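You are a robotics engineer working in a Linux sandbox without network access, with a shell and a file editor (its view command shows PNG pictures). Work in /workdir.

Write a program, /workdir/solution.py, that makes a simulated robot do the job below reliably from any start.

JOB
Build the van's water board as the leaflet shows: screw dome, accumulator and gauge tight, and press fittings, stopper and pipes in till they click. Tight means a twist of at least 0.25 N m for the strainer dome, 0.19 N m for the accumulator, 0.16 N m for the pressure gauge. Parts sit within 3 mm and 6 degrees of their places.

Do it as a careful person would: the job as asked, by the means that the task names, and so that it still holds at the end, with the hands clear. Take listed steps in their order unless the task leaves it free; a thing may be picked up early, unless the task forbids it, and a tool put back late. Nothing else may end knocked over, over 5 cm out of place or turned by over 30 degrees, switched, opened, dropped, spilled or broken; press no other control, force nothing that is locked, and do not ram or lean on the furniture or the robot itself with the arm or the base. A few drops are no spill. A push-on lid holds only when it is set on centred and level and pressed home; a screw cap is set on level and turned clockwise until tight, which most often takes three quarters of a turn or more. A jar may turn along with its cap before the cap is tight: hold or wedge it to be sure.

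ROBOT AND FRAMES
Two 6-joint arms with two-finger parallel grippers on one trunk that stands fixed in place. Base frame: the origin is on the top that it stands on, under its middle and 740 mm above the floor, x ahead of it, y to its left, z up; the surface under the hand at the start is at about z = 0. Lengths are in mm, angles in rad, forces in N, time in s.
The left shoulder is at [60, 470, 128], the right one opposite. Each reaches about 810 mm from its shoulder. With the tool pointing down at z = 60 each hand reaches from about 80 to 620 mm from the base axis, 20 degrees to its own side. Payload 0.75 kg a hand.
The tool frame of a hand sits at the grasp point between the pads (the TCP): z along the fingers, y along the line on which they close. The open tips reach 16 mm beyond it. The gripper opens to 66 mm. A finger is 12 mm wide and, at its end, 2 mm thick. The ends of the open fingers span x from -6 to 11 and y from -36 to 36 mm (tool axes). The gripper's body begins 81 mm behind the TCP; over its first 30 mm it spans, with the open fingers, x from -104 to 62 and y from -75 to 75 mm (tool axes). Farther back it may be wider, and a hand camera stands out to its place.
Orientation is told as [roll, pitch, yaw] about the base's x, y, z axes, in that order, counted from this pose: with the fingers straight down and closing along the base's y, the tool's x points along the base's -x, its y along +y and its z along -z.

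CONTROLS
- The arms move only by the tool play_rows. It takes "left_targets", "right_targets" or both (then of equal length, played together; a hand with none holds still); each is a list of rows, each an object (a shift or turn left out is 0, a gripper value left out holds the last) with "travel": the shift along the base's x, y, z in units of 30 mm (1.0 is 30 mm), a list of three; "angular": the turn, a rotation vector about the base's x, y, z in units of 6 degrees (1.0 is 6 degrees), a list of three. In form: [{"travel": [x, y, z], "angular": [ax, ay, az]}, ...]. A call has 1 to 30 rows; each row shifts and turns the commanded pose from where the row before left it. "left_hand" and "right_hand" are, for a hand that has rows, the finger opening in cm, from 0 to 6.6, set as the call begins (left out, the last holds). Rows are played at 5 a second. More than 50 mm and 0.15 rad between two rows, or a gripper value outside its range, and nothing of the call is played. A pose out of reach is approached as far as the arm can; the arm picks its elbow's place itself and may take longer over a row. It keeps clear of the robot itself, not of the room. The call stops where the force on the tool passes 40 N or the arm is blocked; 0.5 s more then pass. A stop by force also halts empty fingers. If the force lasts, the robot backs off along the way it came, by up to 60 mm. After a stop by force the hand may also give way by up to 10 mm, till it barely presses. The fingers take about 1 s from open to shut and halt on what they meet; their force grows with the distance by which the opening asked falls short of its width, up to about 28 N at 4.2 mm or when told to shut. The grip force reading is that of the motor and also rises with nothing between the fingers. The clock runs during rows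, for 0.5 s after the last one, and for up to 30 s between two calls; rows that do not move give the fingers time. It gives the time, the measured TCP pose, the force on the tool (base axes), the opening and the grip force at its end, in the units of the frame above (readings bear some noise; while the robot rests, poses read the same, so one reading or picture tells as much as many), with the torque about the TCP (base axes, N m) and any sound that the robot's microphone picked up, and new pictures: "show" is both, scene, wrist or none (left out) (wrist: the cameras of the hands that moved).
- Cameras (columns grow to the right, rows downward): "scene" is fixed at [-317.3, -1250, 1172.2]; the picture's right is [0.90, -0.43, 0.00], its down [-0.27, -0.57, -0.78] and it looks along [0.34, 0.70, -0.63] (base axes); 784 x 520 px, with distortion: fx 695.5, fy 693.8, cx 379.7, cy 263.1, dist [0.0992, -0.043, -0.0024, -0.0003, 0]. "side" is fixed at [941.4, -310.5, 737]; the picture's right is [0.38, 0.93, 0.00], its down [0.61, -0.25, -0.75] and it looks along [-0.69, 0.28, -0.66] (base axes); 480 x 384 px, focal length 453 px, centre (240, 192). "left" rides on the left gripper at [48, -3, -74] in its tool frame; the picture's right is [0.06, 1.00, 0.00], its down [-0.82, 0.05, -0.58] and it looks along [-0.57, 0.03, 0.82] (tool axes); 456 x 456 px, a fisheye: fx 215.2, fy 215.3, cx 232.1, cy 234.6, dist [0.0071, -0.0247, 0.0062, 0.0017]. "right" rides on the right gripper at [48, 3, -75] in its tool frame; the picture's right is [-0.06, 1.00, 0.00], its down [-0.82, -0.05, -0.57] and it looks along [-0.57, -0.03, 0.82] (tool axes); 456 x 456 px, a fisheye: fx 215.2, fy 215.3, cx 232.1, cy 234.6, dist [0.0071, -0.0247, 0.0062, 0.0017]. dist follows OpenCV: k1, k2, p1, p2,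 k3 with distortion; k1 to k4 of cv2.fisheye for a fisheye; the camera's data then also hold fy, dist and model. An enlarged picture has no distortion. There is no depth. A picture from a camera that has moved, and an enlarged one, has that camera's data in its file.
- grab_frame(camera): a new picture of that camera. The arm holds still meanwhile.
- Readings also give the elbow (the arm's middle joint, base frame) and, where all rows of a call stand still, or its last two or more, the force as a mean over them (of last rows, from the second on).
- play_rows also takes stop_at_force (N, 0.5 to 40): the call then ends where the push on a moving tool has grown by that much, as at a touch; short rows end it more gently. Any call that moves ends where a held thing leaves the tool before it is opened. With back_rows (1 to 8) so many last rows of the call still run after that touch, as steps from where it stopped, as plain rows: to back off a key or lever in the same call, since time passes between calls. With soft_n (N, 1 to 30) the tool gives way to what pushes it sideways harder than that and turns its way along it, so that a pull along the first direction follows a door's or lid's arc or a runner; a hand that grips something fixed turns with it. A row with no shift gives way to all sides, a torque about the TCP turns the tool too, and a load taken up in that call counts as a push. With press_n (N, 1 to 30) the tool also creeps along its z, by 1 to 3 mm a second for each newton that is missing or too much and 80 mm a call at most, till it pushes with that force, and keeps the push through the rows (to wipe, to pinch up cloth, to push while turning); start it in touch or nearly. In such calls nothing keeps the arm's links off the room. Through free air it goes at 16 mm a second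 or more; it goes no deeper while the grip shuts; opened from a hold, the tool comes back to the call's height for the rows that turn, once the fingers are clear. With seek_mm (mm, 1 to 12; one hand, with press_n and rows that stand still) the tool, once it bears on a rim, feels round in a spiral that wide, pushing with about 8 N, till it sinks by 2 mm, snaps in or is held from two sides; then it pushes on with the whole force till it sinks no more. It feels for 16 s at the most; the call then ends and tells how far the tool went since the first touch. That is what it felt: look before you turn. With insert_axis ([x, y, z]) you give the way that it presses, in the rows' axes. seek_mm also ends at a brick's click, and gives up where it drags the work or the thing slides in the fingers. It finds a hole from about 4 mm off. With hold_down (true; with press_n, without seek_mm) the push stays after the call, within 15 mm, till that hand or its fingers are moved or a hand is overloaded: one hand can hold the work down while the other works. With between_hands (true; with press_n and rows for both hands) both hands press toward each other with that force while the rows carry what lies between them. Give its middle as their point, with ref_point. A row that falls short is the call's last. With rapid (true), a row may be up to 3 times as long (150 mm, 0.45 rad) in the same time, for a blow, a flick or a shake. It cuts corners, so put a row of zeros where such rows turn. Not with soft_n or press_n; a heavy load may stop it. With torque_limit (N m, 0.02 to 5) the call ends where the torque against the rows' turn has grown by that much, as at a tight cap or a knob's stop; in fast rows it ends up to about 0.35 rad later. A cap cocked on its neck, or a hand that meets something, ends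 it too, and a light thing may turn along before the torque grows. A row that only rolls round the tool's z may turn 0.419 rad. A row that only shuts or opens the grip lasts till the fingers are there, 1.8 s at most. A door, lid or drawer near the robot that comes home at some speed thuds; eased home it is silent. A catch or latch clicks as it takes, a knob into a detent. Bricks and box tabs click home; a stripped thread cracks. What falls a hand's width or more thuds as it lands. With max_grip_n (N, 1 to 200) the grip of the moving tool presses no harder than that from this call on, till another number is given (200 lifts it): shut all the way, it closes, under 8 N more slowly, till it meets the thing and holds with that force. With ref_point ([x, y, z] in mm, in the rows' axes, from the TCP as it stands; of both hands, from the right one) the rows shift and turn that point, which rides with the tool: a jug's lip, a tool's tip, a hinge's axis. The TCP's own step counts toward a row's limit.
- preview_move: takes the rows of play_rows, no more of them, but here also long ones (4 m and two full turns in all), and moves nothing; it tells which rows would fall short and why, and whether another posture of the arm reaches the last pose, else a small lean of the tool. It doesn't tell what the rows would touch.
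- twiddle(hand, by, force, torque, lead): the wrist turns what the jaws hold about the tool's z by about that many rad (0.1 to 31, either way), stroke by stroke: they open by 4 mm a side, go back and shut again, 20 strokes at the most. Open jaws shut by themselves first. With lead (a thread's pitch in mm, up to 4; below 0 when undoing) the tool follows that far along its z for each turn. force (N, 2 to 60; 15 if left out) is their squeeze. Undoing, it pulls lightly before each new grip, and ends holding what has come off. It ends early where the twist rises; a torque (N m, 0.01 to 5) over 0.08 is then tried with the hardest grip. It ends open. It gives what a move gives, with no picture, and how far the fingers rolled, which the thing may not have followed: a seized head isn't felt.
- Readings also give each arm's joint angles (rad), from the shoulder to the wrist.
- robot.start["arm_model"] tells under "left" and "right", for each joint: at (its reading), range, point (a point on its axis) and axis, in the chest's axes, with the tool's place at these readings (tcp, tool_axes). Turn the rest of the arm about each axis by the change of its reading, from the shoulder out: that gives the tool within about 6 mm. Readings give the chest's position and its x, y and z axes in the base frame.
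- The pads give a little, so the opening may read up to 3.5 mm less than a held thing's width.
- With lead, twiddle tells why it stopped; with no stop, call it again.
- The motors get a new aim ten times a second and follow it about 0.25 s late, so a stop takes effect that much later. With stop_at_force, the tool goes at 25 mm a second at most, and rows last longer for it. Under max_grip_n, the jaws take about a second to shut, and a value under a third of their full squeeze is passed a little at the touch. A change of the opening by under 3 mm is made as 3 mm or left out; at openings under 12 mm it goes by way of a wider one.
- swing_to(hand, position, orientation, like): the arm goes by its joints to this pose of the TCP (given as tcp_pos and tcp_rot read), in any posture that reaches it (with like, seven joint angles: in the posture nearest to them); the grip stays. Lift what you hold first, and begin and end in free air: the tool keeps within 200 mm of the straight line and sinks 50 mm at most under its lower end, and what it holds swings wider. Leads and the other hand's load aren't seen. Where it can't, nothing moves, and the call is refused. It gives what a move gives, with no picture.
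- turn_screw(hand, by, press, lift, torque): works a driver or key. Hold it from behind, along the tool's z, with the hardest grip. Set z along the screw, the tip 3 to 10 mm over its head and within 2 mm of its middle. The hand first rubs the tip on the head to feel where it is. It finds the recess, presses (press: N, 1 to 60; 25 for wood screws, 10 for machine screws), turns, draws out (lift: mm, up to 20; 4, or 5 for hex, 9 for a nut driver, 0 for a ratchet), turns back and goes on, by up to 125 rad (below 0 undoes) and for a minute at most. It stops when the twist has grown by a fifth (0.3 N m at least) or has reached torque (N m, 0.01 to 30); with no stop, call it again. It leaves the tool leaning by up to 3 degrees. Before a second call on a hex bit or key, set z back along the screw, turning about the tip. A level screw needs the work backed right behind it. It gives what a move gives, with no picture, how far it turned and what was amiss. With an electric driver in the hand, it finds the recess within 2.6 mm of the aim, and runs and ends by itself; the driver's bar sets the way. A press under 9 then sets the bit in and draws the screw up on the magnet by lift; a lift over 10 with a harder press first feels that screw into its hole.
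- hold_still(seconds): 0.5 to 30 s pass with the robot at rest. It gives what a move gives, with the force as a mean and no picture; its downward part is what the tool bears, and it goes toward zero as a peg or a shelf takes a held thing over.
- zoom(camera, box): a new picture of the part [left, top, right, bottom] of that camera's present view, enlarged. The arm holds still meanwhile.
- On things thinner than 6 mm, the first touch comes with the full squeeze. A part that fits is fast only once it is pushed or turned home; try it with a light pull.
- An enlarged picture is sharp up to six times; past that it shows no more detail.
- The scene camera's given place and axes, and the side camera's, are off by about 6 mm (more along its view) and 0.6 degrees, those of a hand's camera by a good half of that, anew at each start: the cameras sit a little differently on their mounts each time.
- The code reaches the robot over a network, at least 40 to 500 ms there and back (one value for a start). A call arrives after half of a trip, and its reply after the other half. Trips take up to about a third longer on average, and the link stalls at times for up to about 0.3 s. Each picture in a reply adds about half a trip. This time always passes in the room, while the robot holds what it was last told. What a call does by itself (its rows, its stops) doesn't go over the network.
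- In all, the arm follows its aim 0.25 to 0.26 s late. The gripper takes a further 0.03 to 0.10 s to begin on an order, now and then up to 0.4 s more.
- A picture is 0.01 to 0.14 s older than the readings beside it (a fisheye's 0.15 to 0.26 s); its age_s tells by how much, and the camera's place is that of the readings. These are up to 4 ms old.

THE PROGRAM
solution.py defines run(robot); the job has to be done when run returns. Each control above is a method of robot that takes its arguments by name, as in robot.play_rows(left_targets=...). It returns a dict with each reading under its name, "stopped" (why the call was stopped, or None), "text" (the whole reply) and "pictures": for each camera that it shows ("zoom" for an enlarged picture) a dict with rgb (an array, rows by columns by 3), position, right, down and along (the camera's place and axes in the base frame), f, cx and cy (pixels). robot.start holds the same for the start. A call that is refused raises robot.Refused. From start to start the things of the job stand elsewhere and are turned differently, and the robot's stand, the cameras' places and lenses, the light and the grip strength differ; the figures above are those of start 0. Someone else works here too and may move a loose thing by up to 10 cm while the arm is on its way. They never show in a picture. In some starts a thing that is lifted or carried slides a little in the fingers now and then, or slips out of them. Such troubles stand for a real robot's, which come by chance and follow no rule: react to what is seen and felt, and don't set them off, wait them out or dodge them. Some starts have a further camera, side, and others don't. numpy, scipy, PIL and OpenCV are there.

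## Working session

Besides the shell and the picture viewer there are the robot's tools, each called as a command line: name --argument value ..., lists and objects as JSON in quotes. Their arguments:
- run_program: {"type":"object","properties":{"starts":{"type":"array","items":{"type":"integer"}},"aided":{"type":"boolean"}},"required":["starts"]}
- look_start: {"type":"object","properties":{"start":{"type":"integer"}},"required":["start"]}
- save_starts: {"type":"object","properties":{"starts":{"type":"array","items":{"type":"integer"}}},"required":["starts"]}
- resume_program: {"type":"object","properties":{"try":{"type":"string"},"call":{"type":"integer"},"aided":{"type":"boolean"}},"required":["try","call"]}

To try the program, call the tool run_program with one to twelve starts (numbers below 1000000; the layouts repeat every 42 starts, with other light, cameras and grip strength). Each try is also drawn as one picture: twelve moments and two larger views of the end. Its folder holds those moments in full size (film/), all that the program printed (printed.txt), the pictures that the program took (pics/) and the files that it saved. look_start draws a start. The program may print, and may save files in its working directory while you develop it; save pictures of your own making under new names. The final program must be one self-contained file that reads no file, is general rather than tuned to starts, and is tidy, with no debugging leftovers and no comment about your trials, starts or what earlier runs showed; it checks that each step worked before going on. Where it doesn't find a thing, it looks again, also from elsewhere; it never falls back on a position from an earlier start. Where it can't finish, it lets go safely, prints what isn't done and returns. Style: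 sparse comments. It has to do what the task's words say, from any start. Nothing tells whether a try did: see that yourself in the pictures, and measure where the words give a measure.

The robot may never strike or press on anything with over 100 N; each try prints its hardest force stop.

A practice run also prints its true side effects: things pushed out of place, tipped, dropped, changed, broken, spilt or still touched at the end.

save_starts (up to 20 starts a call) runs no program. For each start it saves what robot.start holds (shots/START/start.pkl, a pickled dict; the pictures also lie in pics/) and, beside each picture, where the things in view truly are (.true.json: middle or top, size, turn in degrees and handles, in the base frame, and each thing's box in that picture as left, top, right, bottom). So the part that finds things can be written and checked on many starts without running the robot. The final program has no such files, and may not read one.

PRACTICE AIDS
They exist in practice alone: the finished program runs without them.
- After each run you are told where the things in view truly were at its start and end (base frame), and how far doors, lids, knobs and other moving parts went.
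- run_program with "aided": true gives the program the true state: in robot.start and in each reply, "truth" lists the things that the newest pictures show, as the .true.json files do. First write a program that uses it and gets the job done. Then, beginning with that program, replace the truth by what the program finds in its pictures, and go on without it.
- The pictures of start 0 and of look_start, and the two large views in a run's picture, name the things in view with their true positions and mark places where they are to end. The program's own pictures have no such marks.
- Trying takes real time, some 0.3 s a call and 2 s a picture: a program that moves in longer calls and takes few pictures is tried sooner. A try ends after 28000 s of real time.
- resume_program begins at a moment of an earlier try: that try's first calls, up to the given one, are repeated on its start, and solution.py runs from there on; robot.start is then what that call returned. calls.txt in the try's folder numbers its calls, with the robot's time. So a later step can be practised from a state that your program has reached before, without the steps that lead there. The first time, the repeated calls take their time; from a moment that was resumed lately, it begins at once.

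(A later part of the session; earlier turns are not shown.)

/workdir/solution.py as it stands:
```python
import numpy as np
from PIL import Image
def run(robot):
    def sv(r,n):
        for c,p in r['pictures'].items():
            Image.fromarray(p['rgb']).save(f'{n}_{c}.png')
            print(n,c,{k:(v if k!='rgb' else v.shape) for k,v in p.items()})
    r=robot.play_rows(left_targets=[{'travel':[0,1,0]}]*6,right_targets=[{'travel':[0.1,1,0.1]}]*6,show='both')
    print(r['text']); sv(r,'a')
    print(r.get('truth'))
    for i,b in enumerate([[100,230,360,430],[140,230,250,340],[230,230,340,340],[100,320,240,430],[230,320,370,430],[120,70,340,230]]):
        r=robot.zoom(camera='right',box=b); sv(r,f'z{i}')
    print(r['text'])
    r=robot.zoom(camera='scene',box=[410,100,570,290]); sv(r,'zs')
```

View /workdir/tmp/a.png

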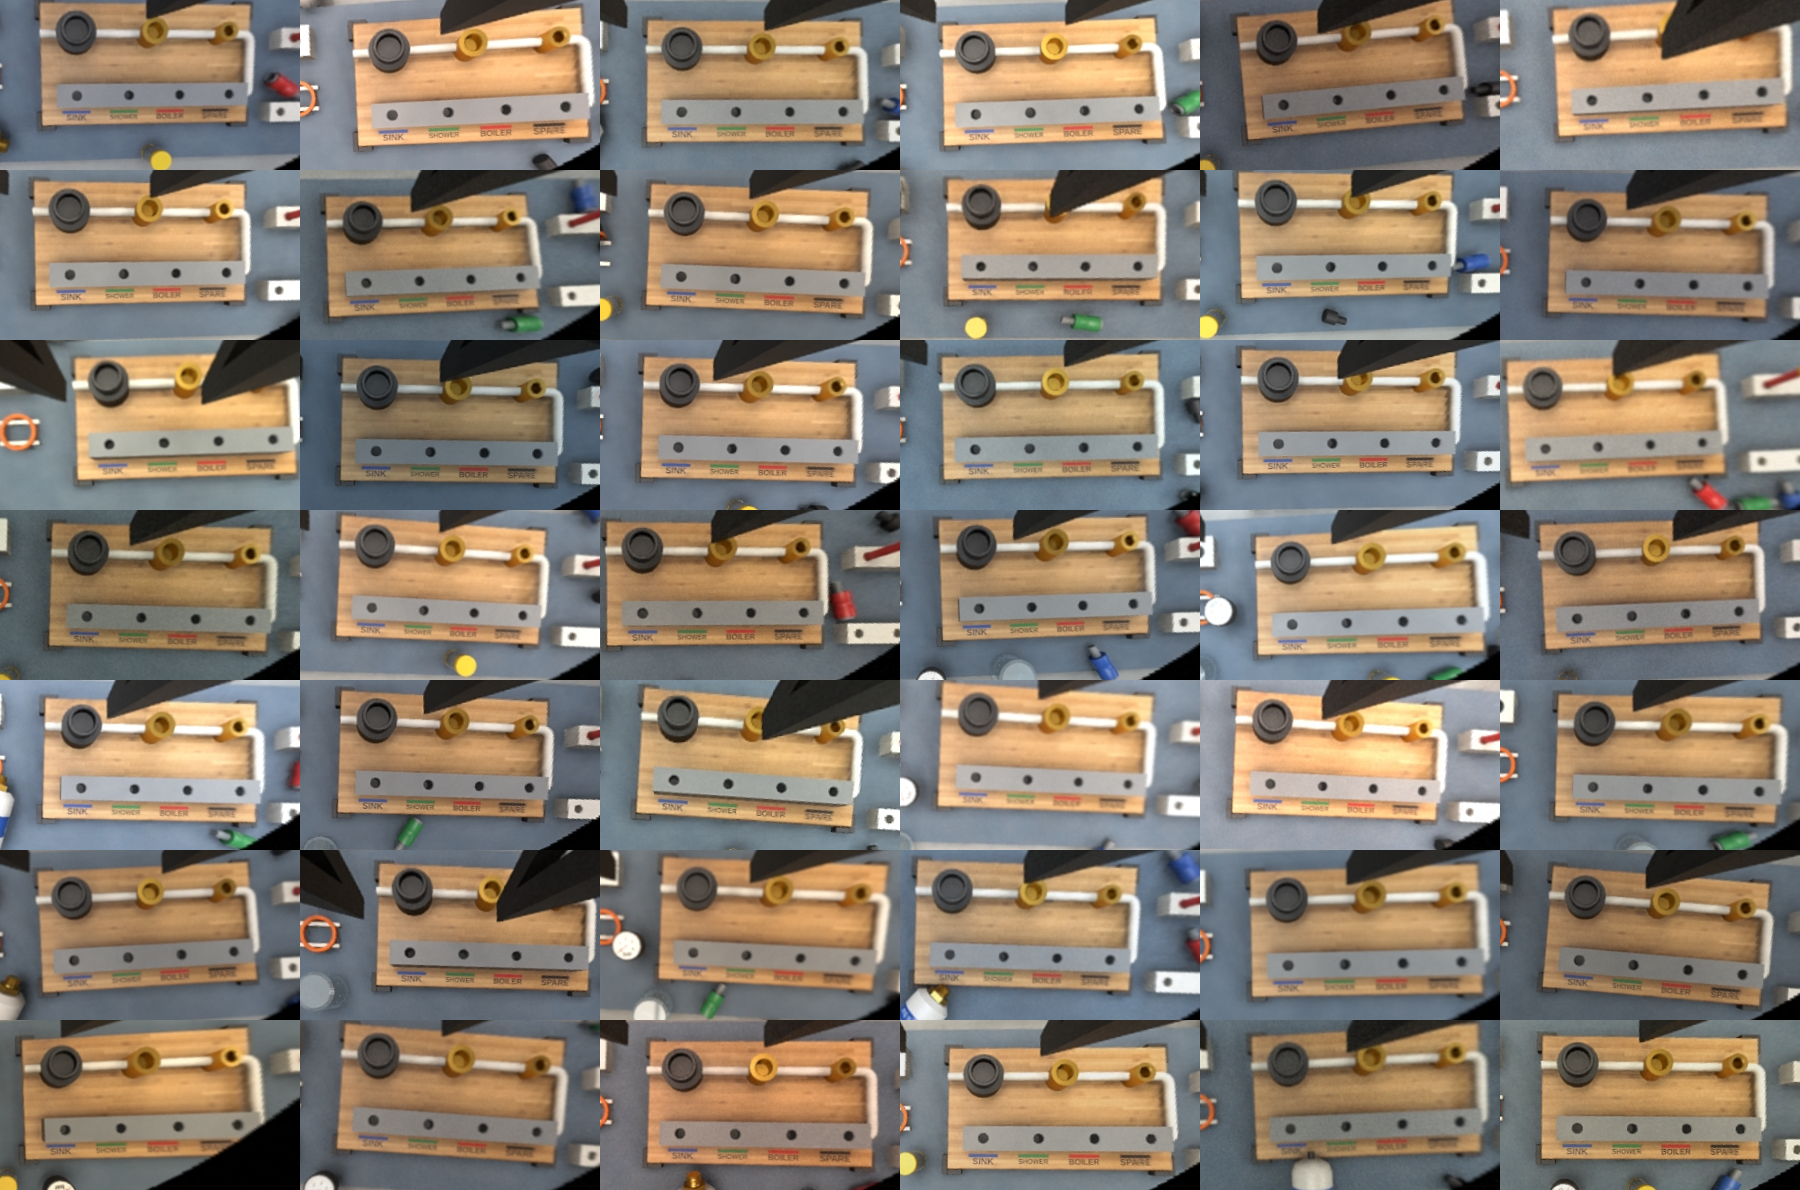

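View /workdir/runs/004_start0/film.png

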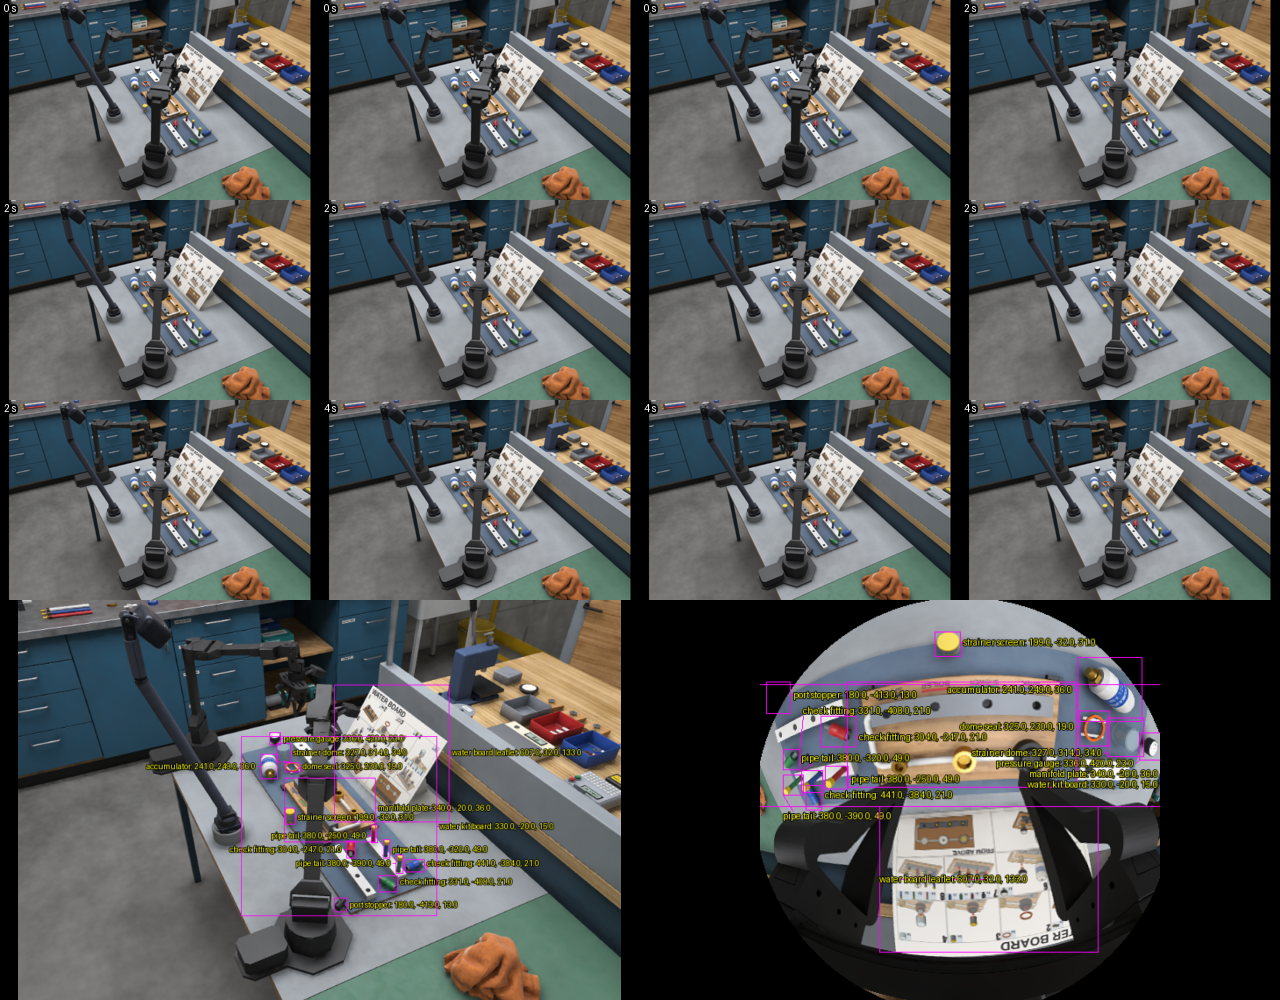

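```bash
cd /workdir; mkdir -p src; cat > src/kin0.py <<'EOF'
import numpy as np, pickle, time
from scipy.spatial.transform import Rotation
SIDE={'left':1.0,'right':-1.0}
DOWN=np.diag([-1.0,1.0,-1.0])
def rot(v): return Rotation.from_rotvec(np.asarray(v,float)).as_matrix()
def rotvec(R): return Rotation.from_matrix(R).as_rotvec()
def rx(a): return rot([a,0,0])
def ry(a): return rot([0,a,0])
def rz(a): return rot([0,0,a])
def pose(R,p):
    T=np.eye(4); T[:3,:3]=R; T[:3,3]=p; return T
def read_pose(r,h):
    return pose(Rotation.from_euler('xyz',r[h+'_tcp_rot']).as_matrix()@DOWN,r[h+'_tcp_pos'])
def joints(r,h): return np.array(r[h+'_joint angles'])[[0,1,3,4,5,6]]
TOOL=np.array([[0,0,1.],[0,1,0],[-1,0,0]])
def fk(h,q):
    s=-SIDE[h]
    p=np.array([60,470*SIDE[h],128.0]); R=rz(s*q[0])@ry(q[1])
    p=p+R@[59.55,0,300]; R=R@ry(q[2]-np.pi/2)
    p=p+R@[300,0,0]; R=R@rx(s*q[3])@ry(q[4])@rx(s*q[5])
    return pose(R@TOOL,p+R@[199.8,0,0])
def tool(az,tilt,roll=0):
    return rz(az)@ry(-tilt)@DOWN@rz(roll)
EOF
python3 -c "
import sys; sys.path.insert(0,'src')
from kin0 import *
for h in SIDE:
  E=[]
  for s in range(42):
    d=pickle.load(open(f'shots/{s}/start.pkl','rb'))
    m=d['arm_model'][h]; T=fk(h,np.array(m['at'])[[0,1,3,4,5,6]]); M=read_pose(d,h); T2=fk(h,joints(d,h))
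    E.append(np.r_[T[:3,3]-np.array(m['tcp'])-[0,0,128], T[:3,3]-M[:3,3], 1000*rotvec(T[:3,:3]@M[:3,:3].T),T2[:3,3]-T[:3,3]])
  print(np.mean(E,0).round(2),np.std(E,0).round(2))
"
cat src/kin0.py > solution.py; cat >> solution.py <<'EOF'
def run(robot):
    import os,sys
    print(os.getcwd(), os.cpu_count())
    LOG=[]
    def show(tag,r,h='right'):
        LOG.append((tag,r))
        print(tag,r['t'],r[h+'_tcp_pos'],r[h+'_tcp_rot'],r[h+'_wrist_force'],r[h+'_grip_width'],r['stopped'])
    show('s',robot.start)
    z={'travel':[0,0,0]}
    t0=time.time()
    for i in range(2): show('zero',robot.play_rows(right_targets=[z]*2))
    for ax in range(3):
        for sg in (1,-1):
            for i in range(5):
                v=[0,0,0]; v[ax]=sg/30
                show(f'{ax} {sg}',robot.play_rows(right_targets=[{'travel':v}]))
    show('down',robot.play_rows(right_targets=[{'travel':[0,-1,-1]}]*3))
    for i in range(2): show('hold',robot.hold_still(seconds=0.5))
    for i in range(2): show('zero',robot.play_rows(right_targets=[z]*2))
    show('up',robot.play_rows(right_targets=[{'travel':[0,1,1]}]*3))
    for i in range(2): show('hold',robot.hold_still(seconds=0.5))
    for i in range(2): show('zero',robot.play_rows(right_targets=[z]*2))
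    print(time.time()-t0)
    t0=time.time(); robot.hold_still(seconds=20); print(time.time()-t0)
    t0=time.time(); robot.grab_frame(camera='left'); print(time.time()-t0)
    t0=time.time(); r=robot.zoom(camera='left',box=[100,100,300,300]); print(time.time()-t0, r['text'], list(r))
    t0=time.time(); r=robot.grab_frame(camera='scene'); print(time.time()-t0, r['text'], list(r))
    print(robot.preview_move(right_targets=[{'travel':[0,10,0]}]))
EOF
```

```text
[-0.08 -0.   -0.09 -0.1   0.04 -0.09  0.04  0.7  -0.64  0.03  0.05 -0.04] [0.04 0.03 0.04 0.12 0.11 0.1  0.62 0.63 0.57 0.24 0.19 0.33]
[-0.07 -0.   -0.08 -0.02  0.08 -0.05  0.14  0.82  0.91  0.03 -0.03 -0.03] [0.04 0.04 0.04 0.1  0.09 0.08 0.67 0.68 0.59 0.18 0.21 0.25]
```

run_program --starts '[0]'

```text
start 0: the program ran to its end; ended at 57 s after 47 calls; force stops 0; side effects: none; picture: runs/005_start0/film.png
truly, at the start (base frame, mm): dome seal middle [325.0, 230.0, 19.0], turned -90.0 degrees; strainer screen middle [199.0, -32.0, 31.0], turned 141.0 degrees; strainer dome middle [327.0, 314.0, 34.0], turned -34.0 degrees; accumulator middle [241.0, 249.0, 36.0], turned -14.0 degrees; pressure gauge middle [336.0, 420.0, 23.0], turned -108.0 degrees; check fitting middle [441.0, -384.0, 21.0], turned -84.0 degrees; pipe tail middle [380.0, -320.0, 49.0], turned -90.0 degrees; check fitting middle [331.0, -408.0, 21.0], turned -161.0 degrees; pipe tail middle [380.0, -390.0, 49.0], turned -90.0 degrees; check fitting middle [304.0, -247.0, 21.0], turned 148.0 degrees; pipe tail middle [380.0, -250.0, 49.0], turned -90.0 degrees; port stopper middle [180.0, -413.0, 13.0], turned 103.0 degrees; manifold plate middle [340.0, -20.0, 36.0], turned -90.0 degrees; water kit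 board middle [330.0, -20.0, 15.0], turned -90.0 degrees; water board leaflet middle [607.0, 32.0, 133.0], turned -89.0 degrees
truly, at the end (base frame, mm): dome seal middle [325.0, 230.0, 19.0], turned -90.0 degrees; strainer screen middle [199.0, -32.0, 31.0], turned 141.0 degrees; strainer dome middle [327.0, 314.0, 34.0], turned -34.0 degrees; accumulator middle [241.0, 249.0, 36.0], turned -14.0 degrees; pressure gauge middle [336.0, 420.0, 23.0], turned -108.0 degrees; check fitting middle [441.0, -384.0, 21.0], turned -84.0 degrees; pipe tail middle [380.0, -320.0, 49.0], turned -90.0 degrees; check fitting middle [331.0, -408.0, 21.0], turned -161.0 degrees; pipe tail middle [380.0, -390.0, 49.0], turned -90.0 degrees; check fitting middle [304.0, -247.0, 21.0], turned 148.0 degrees; pipe tail middle [380.0, -250.0, 49.0], turned -90.0 degrees; port stopper middle [180.0, -413.0, 13.0], turned 103.0 degrees; manifold plate middle [340.0, -20.0, 36.0], turned -90.0 degrees; water kit board middle [330.0, -20.0, 15.0], turned -90.0 degrees; water board leaflet middle [607.0, 32.0, 133.0], turned -89.0 degrees
7, -165.8, 229.6] [-0.023, 0.016, 0.006] [0.9, 0.5, -0.5] 65.9 None
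1 -1 16.7 [310.8, -165.8, 229.6] [-0.023, 0.014, 0.006] [1.7, 2.9, 1.8] 65.9 None
1 -1 17.4 [310.9, -165.7, 229.5] [-0.023, 0.014, 0.006] [4.4, 5.0, 2.8] 65.9 None
2 1 18.2 [310.8, -165.8, 229.5] [-0.023, 0.014, 0.006] [5.2, 4.7, 2.1] 65.9 None
2 1 19.0 [310.5, -166.2, 229.4] [-0.024, 0.016, 0.006] [3.3, 4.9, 1.1] 65.9 None
2 1 19.8 [309.3, -167.3, 229.6] [-0.03, 0.021, 0.005] [-0.4, 1.0, -2.4] 65.9 None
2 1 20.5 [309.3, -167.4, 229.7] [-0.03, 0.019, 0.005] [-0.3, 0.7, -1.6] 65.9 None
2 1 21.3 [309.0, -167.8, 229.8] [-0.031, 0.023, 0.005] [-1.3, -1.2, -3.3] 65.9 None
2 -1 22.1 [309.1, -167.7, 230.0] [-0.031, 0.023, 0.005] [-0.4, -1.1, -4.0] 65.9 None
2 -1 22.9 [309.4, -167.4, 230.1] [-0.029, 0.021, 0.005] [0.5, 1.2, -0.6] 65.9 None
2 -1 23.6 [309.9, -167.1, 230.2] [-0.028, 0.019, 0.005] [0.8, 1.5, -0.9] 65.9 None
2 -1 24.4 [310.7, -166.2, 230.3] [-0.023, 0.014, 0.005] [3.1, 5.4, 2.7] 65.9 None
2 -1 25.2 [311.0, -165.9, 229.8] [-0.021, 0.012, 0.005] [3.4, 5.5, 3.1] 65.9 None
down 26.3 [309.6, -256.1, 141.6] [-0.019, 0.018, 0.002] [4.8, 5.2, 0.6] 65.9 None
hold 27.4 [309.1, -256.5, 140.8] [-0.018, 0.016, 0.004] [5.6, 5.2, 1.7] 65.9 None
hold 28.5 [309.0, -256.6, 140.7] [-0.018, 0.016, 0.004] [5.5, 5.8, -0.2] 65.9 None
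zero 29.4 [309.0, -256.7, 140.7] [-0.018, 0.017, 0.004] [3.6, 4.3, 0.0] 65.9 None
zero 30.4 [308.9, -256.8, 140.6] [-0.018, 0.017, 0.004] [3.7, 5.1, 0.4] 65.9 None
up 31.6 [310.0, -171.2, 230.7] [-0.019, 0.014, 0.009] [-4.3, -6.5, -3.1] 65.9 None
hold 32.6 [310.0, -170.7, 231.7] [-0.019, 0.014, 0.007] [-4.2, -5.6, -4.7] 65.9 None
hold 33.7 [310.1, -170.6, 231.8] [-0.019, 0.014, 0.007] [-3.8, -6.2, -2.2] 65.9 None
zero 34.7 [310.1, -170.5, 231.9] [-0.019, 0.012, 0.007] [-3.6, -6.2, -2.7] 65.9 None
zero 35.6 [310.1, -170.3, 232.0] [-0.019, 0.012, 0.007] [-3.8, -5.8, -3.8] 65.9 None
28.412193536758423
13.373248100280762
1.1000285148620605
0.5538544654846191 1.72 times; it has an f, cx and cy of its own ['stopped', 'text', '1.72 times; it has an f, cx and cy of its own', 'pictures']
0.93035888671875 taken ['stopped', 'text', 'taken', 'pictures']
{'stopped': None, 'text': 'right hand would fall short: row 1 (row 1: the arm is stretched; short by 147.0 mm and 0.0 rad; no clear posture reaches the last pose from here)', 'right hand would fall short': 'row 1 (row 1: the arm is stretched; short by 147.0 mm and 0.0 rad; no clear posture reaches the last pose from here)', 'pictures': {}}
```

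```bash
cd /workdir; cat $(ls -td runs/*|head -1)/printed.txt
```

```text
/workdir/runs/005_start0 2
s 0.0 [310.4, -168.2, 229.3] [-0.018, 0.014, 0.005] [0.4, -0.6, 0.2] 65.9 None
zero 1.0 [310.3, -168.9, 229.5] [-0.021, 0.014, 0.005] [-1.1, -2.8, -1.5] 65.9 None
zero 2.0 [310.4, -168.9, 229.6] [-0.021, 0.014, 0.005] [-2.7, -3.6, -1.8] 65.9 None
0 1 2.7 [310.3, -169.0, 229.6] [-0.023, 0.016, 0.005] [-3.5, -4.6, -3.2] 65.9 None
0 1 3.5 [310.3, -168.9, 230.0] [-0.023, 0.016, 0.005] [-4.8, -5.9, -4.6] 65.9 None
0 1 4.3 [310.4, -168.8, 229.8] [-0.023, 0.016, 0.005] [-4.6, -5.7, -2.7] 65.9 None
0 1 5.0 [311.4, -168.8, 229.4] [-0.023, 0.016, 0.003] [-4.4, -5.1, -3.8] 65.9 None
0 1 5.8 [312.5, -169.2, 229.2] [-0.023, 0.016, 0.003] [-5.4, -6.1, -3.3] 65.9 None
0 -1 6.6 [312.9, -168.9, 229.6] [-0.023, 0.016, 0.003] [-5.5, -6.7, -2.7] 65.9 None
0 -1 7.4 [313.0, -168.9, 229.6] [-0.021, 0.014, 0.004] [-1.5, -2.6, -0.9] 65.9 None
0 -1 8.2 [313.0, -168.8, 229.8] [-0.021, 0.014, 0.004] [2.1, 1.0, 1.1] 65.9 None
0 -1 9.0 [313.0, -168.7, 229.8] [-0.021, 0.014, 0.004] [1.0, 0.9, 1.0] 65.9 None
0 -1 9.7 [312.9, -168.5, 229.7] [-0.021, 0.014, 0.004] [3.7, 3.5, 3.4] 65.9 None
1 1 10.5 [312.4, -168.3, 229.8] [-0.021, 0.014, 0.005] [-0.7, -1.4, -1.0] 65.9 None
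1 1 11.3 [311.6, -167.9, 229.4] [-0.021, 0.014, 0.005] [-0.2, -2.3, -1.9] 65.9 None
1 1 12.0 [310.8, -167.8, 229.8] [-0.023, 0.014, 0.006] [-3.7, -6.1, -4.1] 65.9 None
1 1 12.8 [310.3, -166.4, 230.0] [-0.023, 0.014, 0.006] [-4.5, -7.1, -4.6] 65.9 None
1 1 13.6 [310.7, -166.0, 229.5] [-0.023, 0.016, 0.006] [-5.1, -7.0, -4.1] 65.9 None
1 -1 14.4 [310.7, -165.9, 229.5] [-0.023, 0.016, 0.006] [-3.9, -5.5, -3.7] 65.9 None
1 -1 15.1 [310.7, -165.9, 229.6] [-0.023, 0.016, 0.006] [-1.7, -2.6, -0.9] 65.9 None
1 -1 15.9 [310.7, -165.8, 229.6] [-0.023, 0.016, 0.006] [0.9, 0.5, -0.5] 65.9 None
1 -1 16.7 [310.8, -165.8, 229.6] [-0.023, 0.014, 0.006] [1.7, 2.9, 1.8] 65.9 None
1 -1 17.4 [310.9, -165.7, 229.5] [-0.023, 0.014, 0.006] [4.4, 5.0, 2.8] 65.9 None
2 1 18.2 [310.8, -165.8, 229.5] [-0.023, 0.014, 0.006] [5.2, 4.7, 2.1] 65.9 None
2 1 19.0 [310.5, -166.2, 229.4] [-0.024, 0.016, 0.006] [3.3, 4.9, 1.1] 65.9 None
2 1 19.8 [309.3, -167.3, 229.6] [-0.03, 0.021, 0.005] [-0.4, 1.0, -2.4] 65.9 None
2 1 20.5 [309.3, -167.4, 229.7] [-0.03, 0.019, 0.005] [-0.3, 0.7, -1.6] 65.9 None
2 1 21.3 [309.0, -167.8, 229.8] [-0.031, 0.023, 0.005] [-1.3, -1.2, -3.3] 65.9 None
2 -1 22.1 [309.1, -167.7, 230.0] [-0.031, 0.023, 0.005] [-0.4, -1.1, -4.0] 65.9 None
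2 -1 22.9 [309.4, -167.4, 230.1] [-0.029, 0.021, 0.005] [0.5, 1.2, -0.6] 65.9 None
2 -1 23.6 [309.9, -167.1, 230.2] [-0.028, 0.019, 0.005] [0.8, 1.5, -0.9] 65.9 None
2 -1 24.4 [310.7, -166.2, 230.3] [-0.023, 0.014, 0.005] [3.1, 5.4, 2.7] 65.9 None
2 -1 25.2 [311.0, -165.9, 229.8] [-0.021, 0.012, 0.005] [3.4, 5.5, 3.1] 65.9 None
down 26.3 [309.6, -256.1, 141.6] [-0.019, 0.018, 0.002] [4.8, 5.2, 0.6] 65.9 None
hold 27.4 [309.1, -256.5, 140.8] [-0.018, 0.016, 0.004] [5.6, 5.2, 1.7] 65.9 None
hold 28.5 [309.0, -256.6, 140.7] [-0.018, 0.016, 0.004] [5.5, 5.8, -0.2] 65.9 None
zero 29.4 [309.0, -256.7, 140.7] [-0.018, 0.017, 0.004] [3.6, 4.3, 0.0] 65.9 None
zero 30.4 [308.9, -256.8, 140.6] [-0.018, 0.017, 0.004] [3.7, 5.1, 0.4] 65.9 None
up 31.6 [310.0, -171.2, 230.7] [-0.019, 0.014, 0.009] [-4.3, -6.5, -3.1] 65.9 None
hold 32.6 [310.0, -170.7, 231.7] [-0.019, 0.014, 0.007] [-4.2, -5.6, -4.7] 65.9 None
hold 33.7 [310.1, -170.6, 231.8] [-0.019, 0.014, 0.007] [-3.8, -6.2, -2.2] 65.9 None
zero 34.7 [310.1, -170.5, 231.9] [-0.019, 0.012, 0.007] [-3.6, -6.2, -2.7] 65.9 None
zero 35.6 [310.1, -170.3, 232.0] [-0.019, 0.012, 0.007] [-3.8, -5.8, -3.8] 65.9 None
28.412193536758423
13.373248100280762
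1.1000285148620605
0.5538544654846191 1.72 times; it has an f, cx and cy of its own ['stopped', 'text', '1.72 times; it has an f, cx and cy of its own', 'pictures']
0.93035888671875 taken ['stopped', 'text', 'taken', 'pictures']
{'stopped': None, 'text': 'right hand would fall short: row 1 (row 1: the arm is stretched; short by 147.0 mm and 0.0 rad; no clear posture reaches the last pose from here)', 'right hand would fall short': 'row 1 (row 1: the arm is stretched; short by 147.0 mm and 0.0 rad; no clear posture reaches the last pose from here)', 'pictures': {}}
```

```bash
cd /workdir; cat >> src/kin0.py <<'EOF'
def project(p,X):
    X=np.asarray(X,float); d=X-np.asarray(p['position'])
    x=d@np.asarray(p['right']); y=d@np.asarray(p['down']); z=d@np.asarray(p['along'])
    fx=p['f']; fy=p.get('fy',fx); k=p.get('dist')
    if p.get('model')=='fisheye':
        r=np.hypot(x,y)+1e-9; t=np.arctan2(r,z); t2=t*t
        td=t*(1+t2*(k[0]+t2*(k[1]+t2*(k[2]+t2*k[3]))))
        a,b=x*td/r,y*td/r
    else:
        a,b=x/z,y/z
        if k is not None:
            r2=a*a+b*b; s=1+r2*(k[0]+r2*(k[1]+r2*k[4]))
            a,b=a*s+2*k[2]*a*b+k[3]*(r2+2*a*a), b*s+k[2]*(r2+2*b*b)+2*k[3]*a*b
    return np.stack([p['cx']+fx*a,p['cy']+fy*b],-1)
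class Mover:
    def __init__(s,robot):
        s.robot=robot; s.cmd={h:read_pose(robot.start,h) for h in SIDE}; s.last=robot.start
    def go(s,step=35,**kw):
        goals={h:kw.pop(h) for h in SIDE if h in kw}
        d={h:(T[:3,3]-s.cmd[h][:3,3],rotvec(T[:3,:3]@s.cmd[h][:3,:3].T)) for h,T in goals.items()}
        n=int(max(max(np.linalg.norm(a)/step,np.linalg.norm(b)/0.13) for a,b in d.values()))+1
        for h,(a,b) in d.items():
            kw[h+'_targets']=[{'travel':list(a/n/30),'angular':list(np.degrees(b)/n/6)}]*n+[{'travel':[0,0,0]}]*3
            s.cmd[h]=goals[h]
        s.last=s.robot.play_rows(**kw)
        if s.last['stopped'] or 'out of reach' in s.last['text']: print(s.last['stopped'],[l for l in s.last['text'].split('\n') if 'reach' in l])
        return s.last
EOF
cat src/kin0.py > solution.py; cat >> solution.py <<'EOF'
def run(robot):
    print(time.time())
    m=Mover(robot); LOG=[]
    truth=robot.start['truth']
    m.go(left=pose(tool(0,0),[300,380,260]),right=pose(tool(0.5,0),[200,-220,300]))
    for cam in ['scene','side']:
        p=robot.start['pictures'][cam]; H,W=p['rgb'].shape[:2]
        pts=[(t['name'],t['centre']) for t in truth if 'board' not in t['name'] and 'plate' not in t['name']]
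        pts+=[('p',[x,y,30]) for x in (280,390) for y in (-150,-20,110)]
        for n,c in pts:
            u,v=project(p,c)
            try: r=robot.zoom(camera=cam,box=[int(u-W/12),int(v-H/12),int(u+W/12),int(v+H/12)])
            except robot.Refused as e: print(e); continue
            LOG.append((cam+' '+n,m.last,r['pictures']['zoom']))
        uv=project(p,[[x,y,z] for x in (190,470) for y in (-450,410) for z in (0,60)])
        r=robot.zoom(camera=cam,box=[int(a) for a in np.r_[np.maximum(uv.min(0),0),np.minimum(uv.max(0),[W,H])]])
        LOG.append((cam+' all',m.last,r['pictures']['zoom']))
    pickle.dump((truth,LOG),open('log.pkl','wb'))
    print(time.time())
EOF
```

```text
(no output)
```

run_program --starts '[38,39,5]' --aided true

```text
start 38: the program ran to its end; ended at 15 s after 39 calls; force stops 0; side effects: none; picture: runs/006_start38/film.png
truly, at the start (base frame, mm): dome seal middle [325.0, 230.0, 19.0], turned -90.0 degrees; strainer screen middle [282.0, 309.0, 31.0], turned -47.0 degrees; strainer dome middle [309.0, 385.0, 34.0], turned -113.0 degrees; accumulator middle [178.0, 64.0, 34.0], turned 123.0 degrees; pressure gauge middle [450.0, 374.0, 32.0], turned -109.0 degrees; check fitting middle [341.0, -272.0, 21.0], turned -33.0 degrees; pipe tail middle [380.0, -320.0, 49.0], turned -90.0 degrees; check fitting middle [191.0, -113.0, 21.0], turned -45.0 degrees; pipe tail middle [380.0, -390.0, 49.0], turned -90.0 degrees; check fitting middle [214.0, -188.0, 21.0], turned -160.0 degrees; pipe tail middle [380.0, -250.0, 49.0], turned -90.0 degrees; port stopper middle [272.0, -461.0, 13.0], turned -56.0 degrees; manifold plate middle [340.0, -20.0, 36.0], turned -90.0 degrees; water kit board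 middle [330.0, -20.0, 15.0], turned -90.0 degrees; water board leaflet middle [592.0, -17.0, 133.0], turned -90.0 degrees
truly, at the end (base frame, mm): dome seal middle [325.0, 230.0, 19.0], turned -90.0 degrees; strainer screen middle [282.0, 309.0, 31.0], turned -47.0 degrees; strainer dome middle [309.0, 385.0, 34.0], turned -113.0 degrees; accumulator middle [178.0, 64.0, 34.0], turned 123.0 degrees; pressure gauge middle [450.0, 374.0, 32.0], turned -109.0 degrees; check fitting middle [341.0, -272.0, 21.0], turned -33.0 degrees; pipe tail middle [380.0, -320.0, 49.0], turned -90.0 degrees; check fitting middle [191.0, -113.0, 21.0], turned -45.0 degrees; pipe tail middle [380.0, -390.0, 49.0], turned -90.0 degrees; check fitting middle [214.0, -188.0, 21.0], turned -160.0 degrees; pipe tail middle [380.0, -250.0, 49.0], turned -90.0 degrees; port stopper middle [272.0, -461.0, 13.0], turned -56.0 degrees; manifold plate middle [340.0, -20.0, 36.0], turned -90.0 degrees; water kit board middle [330.0, -20.0, 15.0], turned -90.0 degrees
1798695197.667446
1798695222.6664617

start 39: the program ran to its end; ended at 6 s after 39 calls; force stops 0; side effects: none; picture: runs/006_start39/film.png
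truly, at the start (base frame, mm): dome seal middle [325.0, 230.0, 19.0], turned -90.0 degrees; strainer screen middle [260.0, 191.0, 31.0], turned -147.0 degrees; strainer dome middle [343.0, 402.0, 34.0], turned -163.0 degrees; accumulator middle [252.0, 422.0, 34.0], turned 34.0 degrees; pressure gauge middle [497.0, 340.0, 16.0], turned 98.0 degrees; check fitting middle [495.0, -277.0, 13.0], turned -129.0 degrees; pipe tail middle [380.0, -320.0, 49.0], turned -90.0 degrees; check fitting middle [449.0, -496.0, 12.0], turned 139.0 degrees; pipe tail middle [380.0, -390.0, 49.0], turned -90.0 degrees; check fitting middle [359.0, -426.0, 21.0], turned 72.0 degrees; pipe tail middle [380.0, -250.0, 49.0], turned -90.0 degrees; port stopper middle [496.0, -407.0, 18.0], turned 20.0 degrees; manifold plate middle [340.0, -20.0, 36.0], turned -90.0 degrees; water kit board middle [330.0, -20.0, 15.0], turned -90.0 degrees; water board leaflet middle [597.0, -22.0, 133.0], turned -90.0 degrees
truly, at the end (base frame, mm): dome seal middle [325.0, 230.0, 19.0], turned -90.0 degrees; strainer screen middle [260.0, 191.0, 31.0], turned -147.0 degrees; strainer dome middle [343.0, 402.0, 34.0], turned -163.0 degrees; accumulator middle [252.0, 422.0, 34.0], turned 34.0 degrees; pressure gauge middle [497.0, 340.0, 16.0], turned 98.0 degrees; check fitting middle [495.0, -277.0, 13.0], turned -129.0 degrees; pipe tail middle [380.0, -320.0, 49.0], turned -90.0 degrees; check fitting middle [449.0, -496.0, 12.0], turned 139.0 degrees; pipe tail middle [380.0, -390.0, 49.0], turned -90.0 degrees; check fitting middle [359.0, -426.0, 21.0], turned 72.0 degrees; pipe tail middle [380.0, -250.0, 49.0], turned -90.0 degrees; port stopper middle [496.0, -407.0, 18.0], turned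 20.0 degrees; manifold plate middle [340.0, -20.0, 36.0], turned -90.0 degrees; water kit board middle [330.0, -20.0, 15.0], turned -90.0 degrees
1798695197.5213754
1798695216.9972427

start 5: the program ran to its end; ended at 8 s after 39 calls; force stops 0; side effects: none; picture: runs/006_start5/film.png
truly, at the start (base frame, mm): dome seal middle [325.0, 230.0, 19.0], turned -90.0 degrees; strainer screen middle [492.0, 399.0, 15.0], turned 90.0 degrees; strainer dome middle [202.0, 363.0, 34.0], turned -20.0 degrees; accumulator middle [292.0, 324.0, 36.0], turned -106.0 degrees; pressure gauge middle [452.0, 290.0, 32.0], turned 88.0 degrees; check fitting middle [439.0, -243.0, 21.0], turned 137.0 degrees; pipe tail middle [380.0, -320.0, 49.0], turned -90.0 degrees; check fitting middle [303.0, -364.0, 21.0], turned -11.0 degrees; pipe tail middle [380.0, -390.0, 49.0], turned -90.0 degrees; check fitting middle [439.0, -407.0, 21.0], turned -177.0 degrees; pipe tail middle [380.0, -250.0, 49.0], turned -90.0 degrees; port stopper middle [195.0, -277.0, 20.0], turned 46.0 degrees; manifold plate middle [340.0, -20.0, 36.0], turned -90.0 degrees; water kit board middle [330.0, -20.0, 15.0], turned -90.0 degrees; water board leaflet middle [610.0, 5.0, 133.0], turned -90.0 degrees
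truly, at the end (base frame, mm): dome seal middle [325.0, 230.0, 19.0], turned -90.0 degrees; strainer screen middle [492.0, 399.0, 15.0], turned 90.0 degrees; strainer dome middle [202.0, 363.0, 34.0], turned -20.0 degrees; accumulator middle [292.0, 324.0, 36.0], turned -106.0 degrees; pressure gauge middle [452.0, 290.0, 32.0], turned 88.0 degrees; check fitting middle [439.0, -243.0, 21.0], turned 137.0 degrees; pipe tail middle [380.0, -320.0, 49.0], turned -90.0 degrees; check fitting middle [303.0, -364.0, 21.0], turned -11.0 degrees; pipe tail middle [380.0, -390.0, 49.0], turned -90.0 degrees; check fitting middle [439.0, -407.0, 21.0], turned -177.0 degrees; pipe tail middle [380.0, -250.0, 49.0], turned -90.0 degrees; port stopper middle [195.0, -277.0, 20.0], turned 46.0 degrees; manifold plate middle [340.0, -20.0, 36.0], turned -90.0 degrees; water kit board middle [330.0, -20.0, 15.0], turned -90.0 degrees
1798695198.0543046
1798695222.9491098
```

```bash
cd /workdir; cat > tmp/mont.py <<'EOF'
import numpy as np, cv2
from PIL import Image
def montage(ims,cols,path='/workdir/tmp/a.png',labels=None,scale=1.0):
    ims=[np.ascontiguousarray(i if i.ndim==3 else np.dstack([i]*3)).astype(np.uint8) for i in ims]
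    if scale!=1: ims=[cv2.resize(i,None,fx=scale,fy=scale,interpolation=cv2.INTER_AREA if scale<1 else cv2.INTER_CUBIC) for i in ims]
    h=max(i.shape[0] for i in ims); w=max(i.shape[1] for i in ims); rows=(len(ims)+cols-1)//cols
    W=np.zeros((h*rows,w*cols,3),np.uint8)
    for k,i in enumerate(ims):
        i=i.copy()
        if labels: cv2.putText(i,str(labels[k]),(4,16),0,0.5,(255,0,255),1,cv2.LINE_AA)
        W[h*(k//cols):h*(k//cols)+i.shape[0],w*(k%cols):w*(k%cols)+i.shape[1]]=i
    Image.fromarray(W).save(path)
EOF
python3 -c "
import sys,pickle; sys.path[:0]=['tmp','src']
from mont import *
t,L=pickle.load(open('runs/006_start38/log.pkl','rb'))
ids=[0,1,3,4,5,8,11,12,13,14,15,16,17,18,7]
montage([L[i][2]['rgb'] for i in ids],3,labels=[f'{i} '+L[i][0] for i in ids],scale=0.8)
"
```

```text
(no output)
```

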